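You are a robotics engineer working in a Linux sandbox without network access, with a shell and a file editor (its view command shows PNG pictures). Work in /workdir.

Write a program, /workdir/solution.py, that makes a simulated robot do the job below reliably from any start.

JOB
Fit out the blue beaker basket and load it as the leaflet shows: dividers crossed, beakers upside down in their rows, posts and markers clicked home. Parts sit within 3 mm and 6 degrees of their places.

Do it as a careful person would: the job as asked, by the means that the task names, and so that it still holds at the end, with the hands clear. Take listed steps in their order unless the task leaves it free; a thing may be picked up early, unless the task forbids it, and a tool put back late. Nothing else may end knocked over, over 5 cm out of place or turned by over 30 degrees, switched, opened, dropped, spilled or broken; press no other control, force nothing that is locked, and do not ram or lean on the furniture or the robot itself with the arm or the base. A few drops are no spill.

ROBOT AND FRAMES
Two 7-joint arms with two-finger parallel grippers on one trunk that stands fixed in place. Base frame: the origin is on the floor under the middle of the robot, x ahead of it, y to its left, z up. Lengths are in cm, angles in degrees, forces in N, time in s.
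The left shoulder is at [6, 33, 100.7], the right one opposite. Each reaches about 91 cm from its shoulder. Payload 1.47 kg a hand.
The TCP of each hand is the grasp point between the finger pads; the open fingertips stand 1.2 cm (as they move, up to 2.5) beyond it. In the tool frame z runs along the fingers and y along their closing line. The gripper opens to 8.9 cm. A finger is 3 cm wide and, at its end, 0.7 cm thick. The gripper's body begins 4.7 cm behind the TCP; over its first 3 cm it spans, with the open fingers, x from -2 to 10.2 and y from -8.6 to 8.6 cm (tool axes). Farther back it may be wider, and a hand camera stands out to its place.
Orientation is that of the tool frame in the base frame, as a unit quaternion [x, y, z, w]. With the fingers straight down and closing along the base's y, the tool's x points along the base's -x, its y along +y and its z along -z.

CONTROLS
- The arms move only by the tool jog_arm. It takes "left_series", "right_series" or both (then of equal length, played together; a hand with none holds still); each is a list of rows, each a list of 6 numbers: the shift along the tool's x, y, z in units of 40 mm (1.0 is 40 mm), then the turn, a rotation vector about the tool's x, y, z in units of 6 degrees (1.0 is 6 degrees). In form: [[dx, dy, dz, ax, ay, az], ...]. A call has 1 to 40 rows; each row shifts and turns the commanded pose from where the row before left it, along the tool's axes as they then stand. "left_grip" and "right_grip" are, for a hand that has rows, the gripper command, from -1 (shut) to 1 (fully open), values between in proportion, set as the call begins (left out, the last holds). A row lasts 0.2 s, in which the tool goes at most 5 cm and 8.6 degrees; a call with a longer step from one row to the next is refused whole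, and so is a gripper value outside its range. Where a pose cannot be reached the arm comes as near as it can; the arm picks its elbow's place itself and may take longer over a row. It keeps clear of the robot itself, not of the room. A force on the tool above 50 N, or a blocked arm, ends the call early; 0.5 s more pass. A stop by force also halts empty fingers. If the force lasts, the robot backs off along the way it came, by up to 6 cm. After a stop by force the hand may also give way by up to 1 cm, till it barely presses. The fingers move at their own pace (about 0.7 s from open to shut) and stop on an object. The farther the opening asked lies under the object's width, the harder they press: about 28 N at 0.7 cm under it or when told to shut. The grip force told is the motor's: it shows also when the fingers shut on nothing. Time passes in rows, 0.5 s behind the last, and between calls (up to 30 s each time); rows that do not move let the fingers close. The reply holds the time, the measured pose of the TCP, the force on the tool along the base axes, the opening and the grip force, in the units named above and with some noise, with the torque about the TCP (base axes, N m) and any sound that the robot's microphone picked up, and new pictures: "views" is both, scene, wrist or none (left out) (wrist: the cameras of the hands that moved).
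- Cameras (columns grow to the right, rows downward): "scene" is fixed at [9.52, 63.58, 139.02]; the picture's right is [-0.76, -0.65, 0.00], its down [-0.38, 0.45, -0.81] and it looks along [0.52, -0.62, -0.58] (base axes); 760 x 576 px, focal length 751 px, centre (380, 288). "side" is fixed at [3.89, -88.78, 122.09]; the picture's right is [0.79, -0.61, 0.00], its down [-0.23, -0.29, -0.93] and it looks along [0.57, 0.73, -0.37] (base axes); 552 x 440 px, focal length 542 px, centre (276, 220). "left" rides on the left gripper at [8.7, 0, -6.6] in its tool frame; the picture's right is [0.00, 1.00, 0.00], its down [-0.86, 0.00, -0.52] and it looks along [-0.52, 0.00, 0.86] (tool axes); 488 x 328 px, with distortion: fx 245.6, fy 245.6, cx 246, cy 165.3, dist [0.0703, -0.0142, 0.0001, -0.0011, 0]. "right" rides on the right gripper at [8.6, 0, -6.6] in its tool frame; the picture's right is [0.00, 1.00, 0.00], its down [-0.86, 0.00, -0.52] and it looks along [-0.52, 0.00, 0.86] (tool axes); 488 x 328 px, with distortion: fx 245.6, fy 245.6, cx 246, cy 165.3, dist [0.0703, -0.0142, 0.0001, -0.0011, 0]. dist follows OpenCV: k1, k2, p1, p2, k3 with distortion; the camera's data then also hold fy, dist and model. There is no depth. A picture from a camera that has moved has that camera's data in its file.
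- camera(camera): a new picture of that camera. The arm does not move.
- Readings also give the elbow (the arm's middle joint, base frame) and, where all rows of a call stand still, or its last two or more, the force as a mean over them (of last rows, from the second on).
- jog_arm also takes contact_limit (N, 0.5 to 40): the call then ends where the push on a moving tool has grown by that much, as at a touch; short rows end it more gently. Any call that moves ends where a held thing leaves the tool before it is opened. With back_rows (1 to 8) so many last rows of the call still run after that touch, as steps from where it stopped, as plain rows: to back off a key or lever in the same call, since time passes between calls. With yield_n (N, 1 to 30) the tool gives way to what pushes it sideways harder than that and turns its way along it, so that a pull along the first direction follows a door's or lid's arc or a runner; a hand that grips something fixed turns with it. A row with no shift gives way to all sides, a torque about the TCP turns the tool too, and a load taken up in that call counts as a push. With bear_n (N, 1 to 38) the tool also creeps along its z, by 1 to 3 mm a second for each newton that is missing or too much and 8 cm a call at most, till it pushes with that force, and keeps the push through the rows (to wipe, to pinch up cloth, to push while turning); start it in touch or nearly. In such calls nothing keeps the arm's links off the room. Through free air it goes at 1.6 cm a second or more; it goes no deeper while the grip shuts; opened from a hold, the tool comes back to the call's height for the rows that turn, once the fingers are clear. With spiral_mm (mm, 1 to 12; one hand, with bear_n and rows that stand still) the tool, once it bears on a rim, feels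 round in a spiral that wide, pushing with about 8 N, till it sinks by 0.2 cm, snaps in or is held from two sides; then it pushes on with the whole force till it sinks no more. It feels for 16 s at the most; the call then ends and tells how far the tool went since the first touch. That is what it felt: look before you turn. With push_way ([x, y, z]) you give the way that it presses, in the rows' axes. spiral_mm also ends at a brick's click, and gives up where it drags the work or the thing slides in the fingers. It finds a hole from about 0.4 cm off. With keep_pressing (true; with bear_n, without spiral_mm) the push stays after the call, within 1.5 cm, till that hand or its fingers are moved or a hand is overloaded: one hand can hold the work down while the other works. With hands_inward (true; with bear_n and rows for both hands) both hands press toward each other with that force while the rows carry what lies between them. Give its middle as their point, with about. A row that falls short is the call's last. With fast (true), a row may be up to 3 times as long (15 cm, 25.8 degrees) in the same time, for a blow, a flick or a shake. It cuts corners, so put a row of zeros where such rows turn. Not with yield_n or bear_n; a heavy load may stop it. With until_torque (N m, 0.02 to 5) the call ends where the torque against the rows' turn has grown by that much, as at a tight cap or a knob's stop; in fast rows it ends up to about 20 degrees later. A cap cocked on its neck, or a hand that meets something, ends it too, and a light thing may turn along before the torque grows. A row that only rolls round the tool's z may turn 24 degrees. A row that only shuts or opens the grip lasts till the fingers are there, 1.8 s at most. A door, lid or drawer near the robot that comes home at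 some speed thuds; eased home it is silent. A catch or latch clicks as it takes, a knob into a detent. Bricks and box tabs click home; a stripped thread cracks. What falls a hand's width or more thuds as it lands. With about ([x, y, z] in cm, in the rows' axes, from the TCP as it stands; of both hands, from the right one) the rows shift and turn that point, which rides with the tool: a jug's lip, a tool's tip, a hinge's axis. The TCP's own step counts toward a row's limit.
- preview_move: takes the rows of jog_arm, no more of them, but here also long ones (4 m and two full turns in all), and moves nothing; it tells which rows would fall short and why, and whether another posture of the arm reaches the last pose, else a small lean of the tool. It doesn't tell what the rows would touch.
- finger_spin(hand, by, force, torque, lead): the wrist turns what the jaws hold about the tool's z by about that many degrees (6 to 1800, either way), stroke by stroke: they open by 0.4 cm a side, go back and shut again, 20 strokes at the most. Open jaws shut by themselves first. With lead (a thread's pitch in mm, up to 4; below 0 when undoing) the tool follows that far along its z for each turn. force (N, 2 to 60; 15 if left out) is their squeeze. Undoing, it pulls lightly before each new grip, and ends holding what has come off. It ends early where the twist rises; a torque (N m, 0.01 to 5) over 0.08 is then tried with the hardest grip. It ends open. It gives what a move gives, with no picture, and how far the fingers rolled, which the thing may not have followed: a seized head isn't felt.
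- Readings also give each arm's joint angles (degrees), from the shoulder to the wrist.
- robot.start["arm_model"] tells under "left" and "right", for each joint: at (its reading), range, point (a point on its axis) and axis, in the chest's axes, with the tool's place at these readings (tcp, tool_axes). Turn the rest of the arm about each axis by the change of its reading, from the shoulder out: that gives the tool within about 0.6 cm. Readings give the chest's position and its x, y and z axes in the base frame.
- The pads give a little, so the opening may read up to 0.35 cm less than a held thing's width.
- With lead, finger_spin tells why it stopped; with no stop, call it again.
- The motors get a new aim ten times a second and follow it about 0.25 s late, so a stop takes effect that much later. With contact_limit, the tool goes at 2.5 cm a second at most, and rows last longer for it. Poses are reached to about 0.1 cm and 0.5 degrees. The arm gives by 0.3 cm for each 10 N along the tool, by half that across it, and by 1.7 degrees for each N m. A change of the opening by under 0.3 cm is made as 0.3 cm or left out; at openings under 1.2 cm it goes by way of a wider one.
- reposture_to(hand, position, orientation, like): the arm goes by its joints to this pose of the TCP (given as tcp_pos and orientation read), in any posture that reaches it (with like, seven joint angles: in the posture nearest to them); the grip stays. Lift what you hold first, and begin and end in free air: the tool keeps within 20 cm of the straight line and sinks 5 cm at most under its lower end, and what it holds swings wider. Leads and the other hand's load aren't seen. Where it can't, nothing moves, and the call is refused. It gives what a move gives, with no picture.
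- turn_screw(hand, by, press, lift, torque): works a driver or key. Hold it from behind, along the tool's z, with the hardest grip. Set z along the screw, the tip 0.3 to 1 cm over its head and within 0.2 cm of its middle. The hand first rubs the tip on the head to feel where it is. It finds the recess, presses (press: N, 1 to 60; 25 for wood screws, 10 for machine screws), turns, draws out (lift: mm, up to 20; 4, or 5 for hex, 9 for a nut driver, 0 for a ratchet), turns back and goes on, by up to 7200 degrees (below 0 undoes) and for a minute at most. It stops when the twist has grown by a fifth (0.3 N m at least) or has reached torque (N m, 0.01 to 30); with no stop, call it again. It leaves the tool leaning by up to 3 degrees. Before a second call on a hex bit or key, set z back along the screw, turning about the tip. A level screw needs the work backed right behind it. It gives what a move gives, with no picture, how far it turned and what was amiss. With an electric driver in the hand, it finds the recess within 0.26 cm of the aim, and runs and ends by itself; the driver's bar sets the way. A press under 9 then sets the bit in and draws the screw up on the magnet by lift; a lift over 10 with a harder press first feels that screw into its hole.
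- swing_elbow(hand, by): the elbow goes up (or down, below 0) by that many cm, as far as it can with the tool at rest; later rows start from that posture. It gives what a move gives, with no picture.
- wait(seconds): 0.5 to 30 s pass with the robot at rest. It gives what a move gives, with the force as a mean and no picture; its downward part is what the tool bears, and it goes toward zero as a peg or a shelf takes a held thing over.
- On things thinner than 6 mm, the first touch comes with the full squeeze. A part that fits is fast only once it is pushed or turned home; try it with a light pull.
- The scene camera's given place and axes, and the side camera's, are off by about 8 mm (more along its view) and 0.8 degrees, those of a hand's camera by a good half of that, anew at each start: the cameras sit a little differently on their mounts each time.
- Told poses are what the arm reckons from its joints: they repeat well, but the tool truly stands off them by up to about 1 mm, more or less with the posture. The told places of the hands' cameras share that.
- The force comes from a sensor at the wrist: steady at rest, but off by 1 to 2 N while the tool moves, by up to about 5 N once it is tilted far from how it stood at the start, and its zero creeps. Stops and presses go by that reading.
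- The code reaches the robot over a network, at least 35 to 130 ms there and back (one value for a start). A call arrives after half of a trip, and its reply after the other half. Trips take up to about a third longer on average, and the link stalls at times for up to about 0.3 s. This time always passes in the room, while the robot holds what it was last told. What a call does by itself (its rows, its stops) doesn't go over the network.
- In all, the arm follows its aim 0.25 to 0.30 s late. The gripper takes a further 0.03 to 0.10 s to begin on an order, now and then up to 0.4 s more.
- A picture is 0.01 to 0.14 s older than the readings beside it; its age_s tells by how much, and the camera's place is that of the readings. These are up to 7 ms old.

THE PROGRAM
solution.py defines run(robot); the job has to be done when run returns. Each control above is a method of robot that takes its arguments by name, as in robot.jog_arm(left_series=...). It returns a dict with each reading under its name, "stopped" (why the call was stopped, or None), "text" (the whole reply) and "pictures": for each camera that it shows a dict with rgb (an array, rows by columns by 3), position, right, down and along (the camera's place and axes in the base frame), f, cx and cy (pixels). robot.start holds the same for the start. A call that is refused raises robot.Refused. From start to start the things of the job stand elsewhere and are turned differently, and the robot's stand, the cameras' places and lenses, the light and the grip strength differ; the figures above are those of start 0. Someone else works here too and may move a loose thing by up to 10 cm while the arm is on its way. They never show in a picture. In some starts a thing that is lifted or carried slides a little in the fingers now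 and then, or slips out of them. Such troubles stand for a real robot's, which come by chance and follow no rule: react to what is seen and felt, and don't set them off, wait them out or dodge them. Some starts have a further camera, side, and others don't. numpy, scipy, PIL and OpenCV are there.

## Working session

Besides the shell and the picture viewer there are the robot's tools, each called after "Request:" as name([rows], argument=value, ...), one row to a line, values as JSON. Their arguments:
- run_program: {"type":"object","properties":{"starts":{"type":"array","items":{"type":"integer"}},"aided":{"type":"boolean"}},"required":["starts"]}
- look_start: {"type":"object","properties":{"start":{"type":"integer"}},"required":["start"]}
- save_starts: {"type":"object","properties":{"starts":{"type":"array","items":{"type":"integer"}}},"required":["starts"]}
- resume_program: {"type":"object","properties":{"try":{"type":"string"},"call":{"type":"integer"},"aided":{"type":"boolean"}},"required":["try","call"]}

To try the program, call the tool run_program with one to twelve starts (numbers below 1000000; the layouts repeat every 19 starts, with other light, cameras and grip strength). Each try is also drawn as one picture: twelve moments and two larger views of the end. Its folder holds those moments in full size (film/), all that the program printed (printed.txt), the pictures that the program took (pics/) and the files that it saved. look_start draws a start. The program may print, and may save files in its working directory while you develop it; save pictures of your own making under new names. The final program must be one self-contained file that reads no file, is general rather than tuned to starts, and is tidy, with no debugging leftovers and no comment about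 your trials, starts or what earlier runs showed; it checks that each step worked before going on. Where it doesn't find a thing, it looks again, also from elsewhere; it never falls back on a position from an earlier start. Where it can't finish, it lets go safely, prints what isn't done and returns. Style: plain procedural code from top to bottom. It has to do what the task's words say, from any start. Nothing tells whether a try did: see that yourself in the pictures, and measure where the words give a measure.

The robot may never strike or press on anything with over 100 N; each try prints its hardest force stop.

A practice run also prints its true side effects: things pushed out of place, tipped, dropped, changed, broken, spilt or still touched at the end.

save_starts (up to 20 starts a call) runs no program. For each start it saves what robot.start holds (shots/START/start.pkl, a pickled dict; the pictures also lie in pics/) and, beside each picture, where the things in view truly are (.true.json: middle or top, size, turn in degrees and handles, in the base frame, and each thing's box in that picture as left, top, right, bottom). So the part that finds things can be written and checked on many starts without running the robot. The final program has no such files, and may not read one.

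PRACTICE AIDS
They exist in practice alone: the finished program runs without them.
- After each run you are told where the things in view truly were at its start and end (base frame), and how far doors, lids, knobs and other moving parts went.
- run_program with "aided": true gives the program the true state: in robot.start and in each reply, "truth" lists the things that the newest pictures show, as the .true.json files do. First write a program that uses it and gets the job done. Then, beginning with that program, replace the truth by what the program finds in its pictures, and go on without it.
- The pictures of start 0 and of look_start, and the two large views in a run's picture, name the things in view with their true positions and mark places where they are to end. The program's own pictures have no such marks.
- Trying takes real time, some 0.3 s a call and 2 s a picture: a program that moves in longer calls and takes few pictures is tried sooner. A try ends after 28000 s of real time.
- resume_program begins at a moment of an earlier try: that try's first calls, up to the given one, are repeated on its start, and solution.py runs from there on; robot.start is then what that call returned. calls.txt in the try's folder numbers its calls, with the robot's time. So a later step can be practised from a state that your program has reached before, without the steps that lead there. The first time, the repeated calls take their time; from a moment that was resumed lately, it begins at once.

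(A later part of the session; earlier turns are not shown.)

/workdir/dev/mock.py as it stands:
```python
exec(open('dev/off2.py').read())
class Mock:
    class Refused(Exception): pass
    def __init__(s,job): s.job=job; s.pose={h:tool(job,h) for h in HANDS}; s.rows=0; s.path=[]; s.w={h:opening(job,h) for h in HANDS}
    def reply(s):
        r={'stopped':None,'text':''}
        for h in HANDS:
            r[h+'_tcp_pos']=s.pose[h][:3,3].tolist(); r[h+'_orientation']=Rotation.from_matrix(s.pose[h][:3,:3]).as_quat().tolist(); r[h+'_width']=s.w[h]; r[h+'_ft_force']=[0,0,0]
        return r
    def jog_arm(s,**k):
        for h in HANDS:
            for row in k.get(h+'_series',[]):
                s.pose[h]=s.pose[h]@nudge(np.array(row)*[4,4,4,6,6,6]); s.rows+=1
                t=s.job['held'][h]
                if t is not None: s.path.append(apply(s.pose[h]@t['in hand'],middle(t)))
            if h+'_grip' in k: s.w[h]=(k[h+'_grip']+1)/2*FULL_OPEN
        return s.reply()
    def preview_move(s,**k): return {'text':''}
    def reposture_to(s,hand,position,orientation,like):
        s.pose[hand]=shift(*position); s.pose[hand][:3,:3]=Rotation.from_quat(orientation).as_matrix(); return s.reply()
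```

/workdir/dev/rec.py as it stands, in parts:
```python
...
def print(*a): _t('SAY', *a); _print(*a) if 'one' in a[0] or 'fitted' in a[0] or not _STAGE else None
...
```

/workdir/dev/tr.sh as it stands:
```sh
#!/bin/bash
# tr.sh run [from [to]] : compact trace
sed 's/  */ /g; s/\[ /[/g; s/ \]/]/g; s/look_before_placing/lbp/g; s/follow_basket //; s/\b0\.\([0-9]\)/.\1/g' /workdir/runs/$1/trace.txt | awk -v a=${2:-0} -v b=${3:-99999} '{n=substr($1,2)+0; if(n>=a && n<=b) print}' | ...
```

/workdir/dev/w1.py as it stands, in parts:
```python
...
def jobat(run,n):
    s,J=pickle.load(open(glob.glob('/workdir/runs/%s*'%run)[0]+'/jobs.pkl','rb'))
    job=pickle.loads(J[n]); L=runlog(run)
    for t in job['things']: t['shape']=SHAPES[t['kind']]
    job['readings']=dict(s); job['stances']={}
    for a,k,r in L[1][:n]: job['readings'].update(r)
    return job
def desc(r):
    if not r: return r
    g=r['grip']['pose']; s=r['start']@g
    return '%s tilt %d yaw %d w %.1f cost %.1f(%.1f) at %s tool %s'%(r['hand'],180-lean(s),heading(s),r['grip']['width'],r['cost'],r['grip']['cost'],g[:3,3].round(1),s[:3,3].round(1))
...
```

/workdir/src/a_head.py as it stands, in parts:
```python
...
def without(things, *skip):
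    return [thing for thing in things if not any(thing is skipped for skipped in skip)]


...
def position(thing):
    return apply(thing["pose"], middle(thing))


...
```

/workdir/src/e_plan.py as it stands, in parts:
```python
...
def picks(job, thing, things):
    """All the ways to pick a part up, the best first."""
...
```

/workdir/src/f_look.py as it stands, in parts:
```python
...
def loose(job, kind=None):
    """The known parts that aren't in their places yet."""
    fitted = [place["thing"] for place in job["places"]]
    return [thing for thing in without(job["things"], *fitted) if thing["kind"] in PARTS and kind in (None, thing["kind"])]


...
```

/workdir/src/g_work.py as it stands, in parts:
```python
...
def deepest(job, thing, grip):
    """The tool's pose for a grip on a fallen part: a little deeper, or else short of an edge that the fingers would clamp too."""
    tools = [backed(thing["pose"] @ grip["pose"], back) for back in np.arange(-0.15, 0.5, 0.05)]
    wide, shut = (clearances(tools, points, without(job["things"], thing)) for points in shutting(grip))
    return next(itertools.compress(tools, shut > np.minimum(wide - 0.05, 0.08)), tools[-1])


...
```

```bash
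cd /workdir && cat dev/rec.py dev/w1.py dev/w4.py
```

```text
# ---- development wrapper
import pickle as _pickle, time as _time, sys as _sys, traceback as _tb
np.set_printoptions(suppress=True, linewidth=250, precision=2)
_LOG = []; _S = {'n': 0, 'job': None, 'truth': None, 'clock': 0, 'all': {}}; _SNAPS = []
_TR = open('trace.txt', 'w'); _print = print
def _t(*a): _print('[%d %.0fs]' % (_S['n'], _S['clock']), *a, file=_TR, flush=True)
def print(*a): _t('SAY', *a); _print(*a) if 'one' in a[0] or 'fitted' in a[0] or not _STAGE else None
class _Rec:
    def __init__(self, robot):
        self._r = robot; self.start = robot.start; self.Refused = robot.Refused
    def __getattr__(self, name):
        fn = getattr(self._r, name)
        def call(**kw):
            try:
                r = fn(**kw)
            except self.Refused as e:
                _t('   REFUSED', name, e); raise
            _S['n'] += 1
            _S['clock'] = r.get('clock', _S['clock'])
            if r.get('pictures'): _S['truth'] = r.get('truth')
            _LOG.append((name, kw, {k: v for k, v in r.items() if k != 'pictures'}))
            odd = {k: v for k, v in r.items() if v is not None and not k.startswith(('left_', 'right_', 'chest', 'pictures', 'truth', 'text', 'right joints', 'left joints', 'clock', 'every row', 'stopped in', 'taken', 'stops so far'))}
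            if 'as much as was asked' in str(odd.get('stopped')): odd.pop('stopped')
            if 'stopped' in odd: odd['stopped'] = odd['stopped'].split('hand): ')[-1].split('; the commanded')[0]
            if odd: _t('   !', name, {k: str(v)[:170] for k, v in odd.items()})
            if _time.time() - _S['w'] > _LIMIT: raise TimeoutError
            return r
        return call
def _wrap(name, after, before=None):
    fn = globals()[name]
    def w(*a, **k):
        pre = before(*a, **k) if before else None
        r = fn(*a, **k); after(r, pre, _sys._getframe(1).f_code.co_name, *a, **k); return r
    globals()[name] = w
def _truths():
    seen = []
    for e in _SNAPS[:-9:-1]:
        seen += e['truth'] or []
        if e['who'] != 'look_about': break
    return seen
def _true(thing):
    k = {'basket': 'beaker basket', 'post': 'stacking post'}.get(thing['kind'], thing['kind'])
    c = [t for t in _truths() if t['name'] == k]
    if not c: return ''
    m = apply(thing['pose'], (-0.35, 0, 2.2) if k == 'beaker basket' else (0, 0, HEIGHT[thing['kind']] / 2))
    t = min(c, key=lambda t: np.linalg.norm(m - t['centre']))
    return 'T %s tilt %s/%.0f' % (m - t['centre'], t['tilt'], 180 - lean(thing['pose']) if 'beaker' in thing['kind'] else lean(thing['pose'])) if np.linalg.norm(m - t['centre']) < 3.5 or k != 'stacking post' else ''
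def _fit(r, pre, who, thing, pictures, things, spread, reaches=None, frame=None):
    if who in ('basket_in', '<listcomp>', 'search_upright', 'find_scenery', 'search_fallen', 'measure_basket', 'seat_camera', 'look_before_placing', 'check_known', 'marker_mark'): _S['q'] = r; return
    f = shift(*apply(pre, middle(thing))) if frame is None else frame
    _t('  fit', who, thing['kind'], 'q %.2f' % r, as_step(inverse(f) @ thing['pose'] @ inverse(pre) @ f), _true(thing))
_wrap('fit', _fit, lambda thing, *a, **k: thing['pose'])
_wrap('body_likeness', lambda r, p, who, thing, *a: _t('  known', thing['kind'], 'q %.2f b %.2f' % (_S['q'], r), position(thing).round(1), _true(thing)) if who == 'check_known' else None)
_wrap('quality', lambda r, p, who, *a: _t('  rim %.2f' % r) if who == 'follow_basket' and r < 0.55 else None)
_wrap('calibrate', lambda r, *a: _t('calibrate', r[0][:3, 3], round(heading(r[0]), 2), 'mismatch %.1f' % r[1]))
_wrap('search_upright', lambda r, p, who, job, kind, pics, n, *a: _t('upright', kind, n, *[t['pose'][:3, 3].round(1) for t in r]))
def _fallen(r, p, who, job, kind, pics, near, radius):
    _t('fallen', kind, 'pics', [p_['index'] for p_ in pics], 'near', near.round(1), radius)
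    for m, t in r[:3]: _t('     %.2f' % m, position(t).round(1), t['pose'][:3, 2], _true(t))
_wrap('search_fallen', _fallen)
_wrap('slots_shown', lambda r, p, who, thing, *a: _t('  openings %.2f' % r, thing['pose'][:3, 2]))
_wrap('settle', lambda r, p, who, thing, *a: _t('  settled', position(thing), thing['pose'][:3, 2], _true(thing)))
_wrap('forget', lambda r, p, who, job, thing: _t(' FORGET', who, thing['kind'], position(thing).round(1)))
def _desc(r):
    g = r['grip']['pose']; s = r['start'] @ g; e = r.get('end', r['start']) @ g
    return '%s %s tilt %d->%d yaw %d->%d w %.1f cost %.1f(%.1f) from %s to %s' % (r['thing']['kind'], r['hand'], 180 - lean(s), 180 - lean(e), round(heading(s)), round(heading(e)), r['grip']['width'], r['cost'], r['grip']['cost'], position(r['thing']).round(1), r['end'][:3, 3].round(1) if 'end' in r else 'relay')
def _glide(r, p, who, job, hand, poses, *a, **k):
    e = as_step(tool(job, hand) @ inverse(poses[-1])); e[:3] = tool(job, hand)[:3, 3] - poses[-1][:3, 3]
    if r or np.abs(e[:3]).max() > 0.35 or who in ('lead', 'click_home'):
        _t('  glide', who, hand[0], k.get('contact_limit', ''), 'STOP' if r else '', 'err', e[:3], 'F', force(job, hand), 'w', opening(job, hand))
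_plain_glide = glide
def glide(job, hand, poses, step=3.0, **k):
    d = _S.get('drop')
    if d is not None and job['held'][hand] is not None and not k and step == 3.0:
        rows = rows_through(job['aim'][hand], poses, step, 7.0)
        if d < len(rows):
            if d > 0: jog(job, hand, rows[:d])
            w = opening(job, hand) + 1.5
            jog(job, hand, rows[d:d + 2], **{hand + '_grip': min(1, 2 * w / FULL_OPEN - 1)})
            set_fingers(job, hand, 0)
            job['aim'][hand] = tool(job, hand); _S['drop'] = None
            _t('STAGED DROP', job['held'][hand]['kind'], position(job['held'][hand]).round(1))
            return 'the held thing left the tool'
        _S['drop'] -= len(rows)
    return _plain_glide(job, hand, poses, step, **k)
_wrap('glide', _glide)
for _n in ('seat_beaker', 'seat_divider', 'click_home'):
    _wrap(_n, lambda r, p, who, job, hand, goal, n: _t(' SEAT', r, 'off', job['held'][hand]['pose'][:3, 3] - goal[:3, 3], 'F', force(job, hand), job['heard'].replace('None', '').split()[-2:]))
_plain_click = click_home
def click_home(job, hand, goal, attempt):
    if attempt == 0 and _S['rng'].random() < _STAGE.get('weak', 0):
        w = opening(job, hand) - _S['rng'].uniform(0.22, 0.34)
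        set_fingers(job, hand, w); _t('STAGED WEAK', w, opening(job, hand), job['readings'][hand + '_grasp_force'])
    return _plain_click(job, hand, goal, attempt)
_wrap('overhang', lambda r, *a: _t('  overhang %.2f' % r))
_wrap('travel', lambda r, p, who, job, hand, goal: _t('  travel', who, hand, r[-60:], goal[:3, 3]) if r else None)
_wrap('go_and_face', lambda r, p, who, job, hand, *a: _t('  NO VIEW', hand, a) if not r else None)
_wrap('set_fingers', lambda r, p, who, job, hand, w: _t('  grip', hand[0], r, job['readings'][hand + '_grasp_force']) if w == 0 else None)
def _before_take(job, plan):
    _t('TAKE', _desc(plan)); k = plan['thing']['kind']; _S['drop'] = None
    n = _S['all'].get(family(k), 0)
    if _S['rng'].random() < _STAGE.get(family(k), 0) and n < _MOST.get(family(k), 2) and 'fallen' not in plan['thing']:
        _S['drop'] = int(_S['rng'].integers(0, 7 if k in MARKERS else 17)); _S['all'][family(k)] = n + 1
_wrap('take', lambda r, *a: _t(' TROUBLE take', r) if r else None, _before_take)
for _n in ('put', 'hand_over', 'set_down', 'press_home'):
    _wrap(_n, lambda r, p, who, *a, n=_n: _t(' TROUBLE' if r else ' done', n, r))
_wrap('plan_pass', lambda r, p, who, job, hand, thing, held, w, f, twice: _t(' PASS', twice, r and (round(r[0], 1), held[:3, 3], r[1]['pose'][:3, 3])) if who == '<genexpr>' else None)
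def _snap(r, p, who, job, camera):
    _S['job'] = job; r['index'] = len(_SNAPS)
    _SNAPS.append({'n': _S['n'], 'who': who, 'camera': camera, 'truth': _S['truth'], 'picture': {k: (np.clip(v + .5, 0, 255).astype(np.uint8) if k == 'raw' else v) for k, v in r.items() if k not in ('rgb', 'own')},
                   'width': {h: opening(job, h) for h in HANDS}, 'tools': {h: tool(job, h) for h in HANDS}, 'mount': dict(job['mount']), 'balance': dict(job['balance']),
                   'things': [(t['kind'], t['pose'], any(t is h for h in job['held'].values()), any(t is q['thing'] for q in job['places']), t.get('fallen')) for t in job['things'] if t['kind'] != 'blanket']})
    if who != 'look_about': _t('  pic', len(_SNAPS) - 1, camera, who)
_wrap('snap', _snap)
_wrap('look_about', lambda r, p, who, *a: _t('  pics', who, [q['index'] for q in r]))
def _judge():
    T = _truths(); B = [t for t in T if t['name'] == 'beaker basket']
    if not B: return
    B = shift(*B[0]['centre'][:2], B[0]['foot_top_z'][0]) @ turn('z', B[0]['yaw'] + 90) @ shift(0.35); out = []
    for p in places()[:17]:
        c = [t for t in T if t['name'] == p['kind'].replace('post', 'stacking post')]
        g = apply(B @ p['pose'], (0, 0, HEIGHT[p['kind']] / 2)); e = min([np.linalg.norm(g - t['centre']) for t in c] + [99])
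        out.append('-' if e > 3 else '%d' % round(e * 10))
    _t('ERR mm', *out); _print('err mm', ''.join(o if len(o) == 1 else '(%s)' % o for o in out))
_JOBS = {}
def _keep(job, place):
    slim = {k: v for k, v in job.items() if k not in ('robot', 'stances', 'readings')}
    shapes = [(t, t.pop('shape')) for t in job['things']]
    _JOBS[_S['n']] = _pickle.dumps(slim)
    for t, s in shapes: t['shape'] = s
    _t('WORK', place['kind'], place['tries'])
_wrap('work_on', lambda *a: None, _keep)
_plain_survey = survey
def survey(job):
    if not _RESUME: return _plain_survey(job)
    job.update(_pickle.loads(_S['old'][1][_RESUME[1]]))
    for t in job['things']: t['shape'] = SHAPES[t['kind']]
    return True
_run = run
def run(robot):
    t, _S['w'] = _time.process_time(), _time.time()
    rec = _Rec(robot)
    if _RESUME:
        _S['old'] = _pickle.load(open('/workdir/runs/%s/jobs.pkl' % _RESUME[0], 'rb')); _S['n'] = _RESUME[1]
        old_log = _pickle.load(open('/workdir/runs/%s/log.pkl' % _RESUME[0], 'rb'))[1][:_RESUME[1]]; _LOG.extend(old_log)
        rec.start = dict(_S['old'][0])
        for e in old_log: rec.start.update({k: v for k, v in e[2].items() if k != 'pictures'})
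    _S['rng'] = np.random.default_rng(int(rec.start['pictures']['scene']['rgb'].sum()) + _SEED)
    try:
        _run(rec)
        _judge()
    except Exception:
        _t(_tb.format_exc()); _print("halted" if _tb.format_exc().endswith("TimeoutError\n") else _tb.format_exc()[-400:])
    finally:
        _print('cpu', round(_time.process_time() - t), 'real', round(_time.time() - _S['w']), 'pics', len(_SNAPS))
        _pickle.dump((rec.start, _LOG, _SNAPS), open('log.pkl', 'wb'))
        _pickle.dump((rec.start, _JOBS), open('jobs.pkl', 'wb'))
exec(open('dev/off2.py').read())
def jobat(run,n):
    s,J=pickle.load(open(glob.glob('/workdir/runs/%s*'%run)[0]+'/jobs.pkl','rb'))
    job=pickle.loads(J[n]); L=runlog(run)
    for t in job['things']: t['shape']=SHAPES[t['kind']]
    job['readings']=dict(s); job['stances']={}
    for a,k,r in L[1][:n]: job['readings'].update(r)
    return job
def desc(r):
    if not r: return r
    g=r['grip']['pose']; s=r['start']@g
    return '%s tilt %d yaw %d w %.1f cost %.1f(%.1f) at %s tool %s'%(r['hand'],180-lean(s),heading(s),r['grip']['width'],r['cost'],r['grip']['cost'],g[:3,3].round(1),s[:3,3].round(1))
if __name__=='__main__':
    job=jobat(sys.argv[1],int(sys.argv[2]))
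    for t in loose(job):
        if 'fallen' in t:
            print(t['kind'],position(t),t['pose'][:3,:3].round(2))
            t0=time.time(); P=picks(job,t,job['things']); print(len(P),time.time()-t0)
            for p in P[:12]: print('  ',desc(p))
            place=next(p for p in job['places'] if p['kind']==t['kind'] and p['thing'] is None)
            print('direct',desc(plan_move(job,[t],[goal_of(job,place)],job['things'])))
            t0=time.time(); print('relay',desc(plan_relay(job,t,goal_of(job,place))),time.time()-t0)
exec(open('dev/w1.py').read().split("if __name__")[0])
for r,n in (('020_start109',638),('020_start109',180),('020_start110',383),('020_start105',239),('020_start107',101),('020_start106',158)):
    job=jobat(r,n); t=[t for t in loose(job) if 'fallen' in t and t['kind'] not in MARKERS][0]
    for p in picks(job,t,job['things'])[:3]:
        q={**t,'pose':p['start']}; job2={**job,'things':without(job['things'],t)}
        print(r,n,desc(p),'back %.2f'%(deepest(job2,q,p['grip'])[2,3]-(q['pose']@p['grip']['pose'])[2,3]))
job=jobat('020_start109',638); print([(t['kind'],t['pose'][:3,3].round(1),round(heading(t['pose']),1)) for t in job['things'] if t['kind'] in ('tray','holder','table')])
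```

```bash
cd /workdir && cat > dev/w5.py <<'E'
exec(open('dev/w1.py').read().split("if __name__")[0])
job=jobat('020_start109',638); t=[t for t in loose(job) if 'fallen' in t and t['kind']=='post'][0]
print(position(t), t['pose'][:3,2])
for p in picks(job,t,job['things'])[:6]:
    q={**t,'pose':p['start']}; job2={**job,'things':without(job['things'],t)}
    print(desc(p),'back %.2f'%(deepest(job2,q,p['grip'])[2,3]-(q['pose']@p['grip']['pose'])[2,3]))
E
python dev/w5.py; python dev/m1.py | tail -3; dev/tr.sh 020_start109 630 760 | cut -c1-200 | head -70
```

```text
[47.39 33.15 75.1 ] [-0.02 -1.    0.02]
left tilt 7 yaw 88 w 1.9 cost 2.0(1.0) at [2.5 0.  6.2] tool [47.  31.5 77.6] back -0.15
left tilt 7 yaw -91 w 1.9 cost 2.0(1.0) at [-2.5  0.   6.2] tool [47.  31.5 77.6] back -0.15
left tilt 7 yaw 88 w 1.9 cost 2.1(1.3) at [2.5 0.  4.5] tool [47.1 33.2 77.6] back -0.15
left tilt 7 yaw -91 w 1.9 cost 2.1(1.3) at [-2.5  0.   4.5] tool [47.1 33.2 77.6] back -0.15
left tilt 7 yaw 88 w 1.9 cost 2.5(1.4) at [2.5 0.  2.8] tool [47.1 34.9 77.5] back -0.15
left tilt 7 yaw -91 w 1.9 cost 2.5(1.4) at [-2.5  0.   2.8] tool [47.1 34.9 77.5] back -0.15
015_start74 73 orange marker None None rows 37 inset 3.3..8.2 min 3.3  zmax 11.5 t 8.0
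015_start74 204 red beaker None None rows 3 inset 33.1..32.2 min 32.2  zmax 7.5 t 0.2
015_start74 207 white beaker None None rows 3 inset 23.3..24.1 min 23.3  zmax 7.5 t 0.6
[638 1161s] pics look_around [112, 113, 114]
[638 1161s] fallen post pics [112, 113, 114, 109, 110, 111] near [47.3 33.1 75.1] 11.0
[638 1161s] .70 [47.4 33.2 75.1] [-.02 -1. .02] T [-.01 .05 .1] tilt 90/89
[638 1161s] .69 [47.4 33.1 75.1] [-.02 -1. 0.] T [-0. .04 .06] tilt 90/90
[638 1161s] .69 [47.4 33.1 75.] [-.02 -1. 0.] T [0. .04 .05] tilt 90/90
[638 1161s] settled [47.39 33.15 75.1] [-.02 -1. .02] T [-.01 .05 .1] tilt 90/89
[638 1161s] WORK post 2
[638 1161s] TAKE post left tilt 7->7 yaw 89->89 w 1.9 cost 2.9(1.4) from [47.4 33.2 75.1] to relay
[644 1183s] pic 115 left take
[644 1183s] fit take post q .73 [.03 -.05 .03 .72 -.01 .13] T [.01 0. .13] tilt 90/90
[646 1193s] grip l 2.18 27.7
[647 1195s] PASS False (np.float64(.6), array([2.28, 0. , 2.72]), array([-0. , 0. , 8.2]))
[651 1203s] glide follow l err [-.78 -.2 .02] F [-9.8 5.3 3.] w 2.18
[652 1204s] glide follow l err [-1.53 -.25 -.34] F [-16.7 8.1 1.5] w 2.21
[652 1204s] travel carry left the hand met something [50.28 -21.26 82.84]
[657 1209s] pic 116 left hand_over
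[658 1209s] pic 117 right hand_over
[658 1209s] fit measure_in_hand post q .24 [-.09 -0. -.47 -.04 1.85 -.01] T [-.15 -.37 -.48] tilt 50/43
[658 1209s] fit measure_in_hand post q .37 [-.26 -.06 .04 .09 -2.58 .34] T [-.07 -.98 .08] tilt 50/75
[659 1213s] glide hand_over r 4 STOP err [.02 -1.74 1.56] F [.5 0. -1.] w 3.16
[661 1215s] TROUBLE hand_over the other hand missed it
[661 1215s] SAY post: the other hand missed it
[666 1228s] glide lead l 3 STOP err [.01 -.03 1.1] F [.2 .5 1.] w 1.87
[668 1230s] FORGET recover post [47.4 33.1 75.5]
[687 1265s] pics look_again [118, 119, 120, 121]
[687 1265s] fit basket q .00 [-0. .01 0. 0. 0. -.01] T [-5.79 51.1 -.04] tilt 0/0
[687 1265s] rim .00
[687 1265s] fit find_basket_again basket q .00 [-.11 -.01 0. 0. 0. -.03] T [-.4 55.07 -.04] tilt 0/0
[687 1265s] fit find_basket_again basket q .00 [-.04 .04 0. 0. 0. 1.46] T [.42 53.64 -.04] tilt 0/0
[687 1265s] fit find_basket_again basket q .00 [.39 -.1 0. 0. 0. .02] T [-.64 55.49 -.04] tilt 0/0
[687 1265s] fit find_basket_again basket q .00 [-.11 .29 0. 0. 0. .33] T [.36 56.66 -.04] tilt 0/0
[687 1265s] fit find_basket_again basket q .00 [-.14 -.17 0. 0. 0. -.25] T [-.42 53.9 -.04] tilt 0/0
[687 1265s] fit find_basket_again basket q .00 [-.09 -.13 0. 0. 0. -.15] T [.88 54.44 -.04] tilt 0/0
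[687 1265s] fit basket q .00 [-.01 0. 0. 0. 0. -.03] T [-.43 53.91 -.04] tilt 0/0
[687 1265s] rim .00
[698 1294s] pics look_around [122, 123, 124]
[698 1294s] known post q .86 b .99 [42.9 39.6 79.1] T [-.07 .07 -.03] tilt 0/0
[698 1294s] known orange marker q .92 b .97 [40. 21.6 75.7] 
[698 1294s] known green marker q .96 b .98 [37.1 32.1 75.2] 
[698 1294s] known white divider q .01 b .52 [45.1 -26.4 76.4] T [-22.24 23.86 -.8] tilt 0/54
[698 1294s] FORGET check_known white divider [45.1 -26.4 76.4]
[698 1294s] known red beaker q .00 b .02 [71.2 -4.7 79.2] T [.76 36.88 -.06] tilt 180/180
[698 1294s] FORGET check_known red beaker [71.2 -4.7 79.2]
[698 1294s] known red beaker q .00 b .02 [70.9 3.4 79.2] T [.5 45. -.08] tilt 180/180
[698 1294s] FORGET check_known red beaker [70.9 3.4 79.2]
[698 1294s] known red beaker q .00 b .02 [70.6 11.5 79.2] T [.21 53.05 -.06] tilt 180/180
[698 1294s] FORGET check_known red beaker [70.6 11.4 79.2]
[698 1294s] known white beaker q .00 b .50 [63. -4.9 78.7] T [.64 37.89 -.07] tilt 180/180
[698 1294s] FORGET check_known white beaker [63. -4.9 78.7]
[698 1294s] known white beaker q .00 b .51 [62.8 3.1 78.7] T [.41 45.95 -.07] tilt 180/180
[698 1294s] FORGET check_known white beaker [62.8 3.2 78.7]
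[698 1294s] known white beaker q .01 b .48 [62.6 11. 78.7] T [.19 53.76 -.06] tilt 180/180
[698 1294s] FORGET check_known white beaker [62.5 11.1 78.7]
[698 1294s] known steel beaker q .00 b .99 [55. -5.2 78.3] T [.58 38.65 -.03] tilt 180/180
[698 1294s] FORGET check_known steel beaker [55. -5.2 78.3]
[698 1294s] known steel beaker q .00 b .99 [54.8 2.7 78.3] T [.38 46.64 -.04] tilt 180/180
[698 1294s] FORGET check_known steel beaker [54.8 2.8 78.3]
[698 1294s] known steel beaker q .04 b 1.00 [55. 10.8 78.3] T [.56 54.7 -.02] tilt 180/180
[698 1294s] FORGET check_known steel beaker [54.5 10.8 78.3]
[698 1294s] upright red beaker 3
[698 1294s] upright white beaker 3
[698 1294s] upright steel beaker 3
[698 1294s] upright post 1
[698 1294s] upright white divider 1
[698 1294s] fallen red beaker pics [122, 123, 124, 118, 119, 120, 121] near [70.6 11.4 79.2] 22
[698 1294s] .00 [61. 10.8 89.9] [-.45 .7 -.56] T [-9.37 52.44 10.62] tilt 180/56
[698 1294s] .00 [60.9 11.4 89.5] [-.5 .59 -.63] T [-9.55 53.02 10.25] tilt 180/51
[698 1294s] .00 [60.9 10.8 89.5] [.49 -.59 .64] T [-9.5 52.41 10.24] tilt 180/130
[698 1294s] fallen white beaker pics [122, 123, 124, 118, 119, 120, 121] near [62.5 11.1 78.7] 22
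[698 1294s] .11 [43. 21.5 76.9] [.08 .42 .9] T [-19.43 64.25 -1.91] tilt 180/155
```

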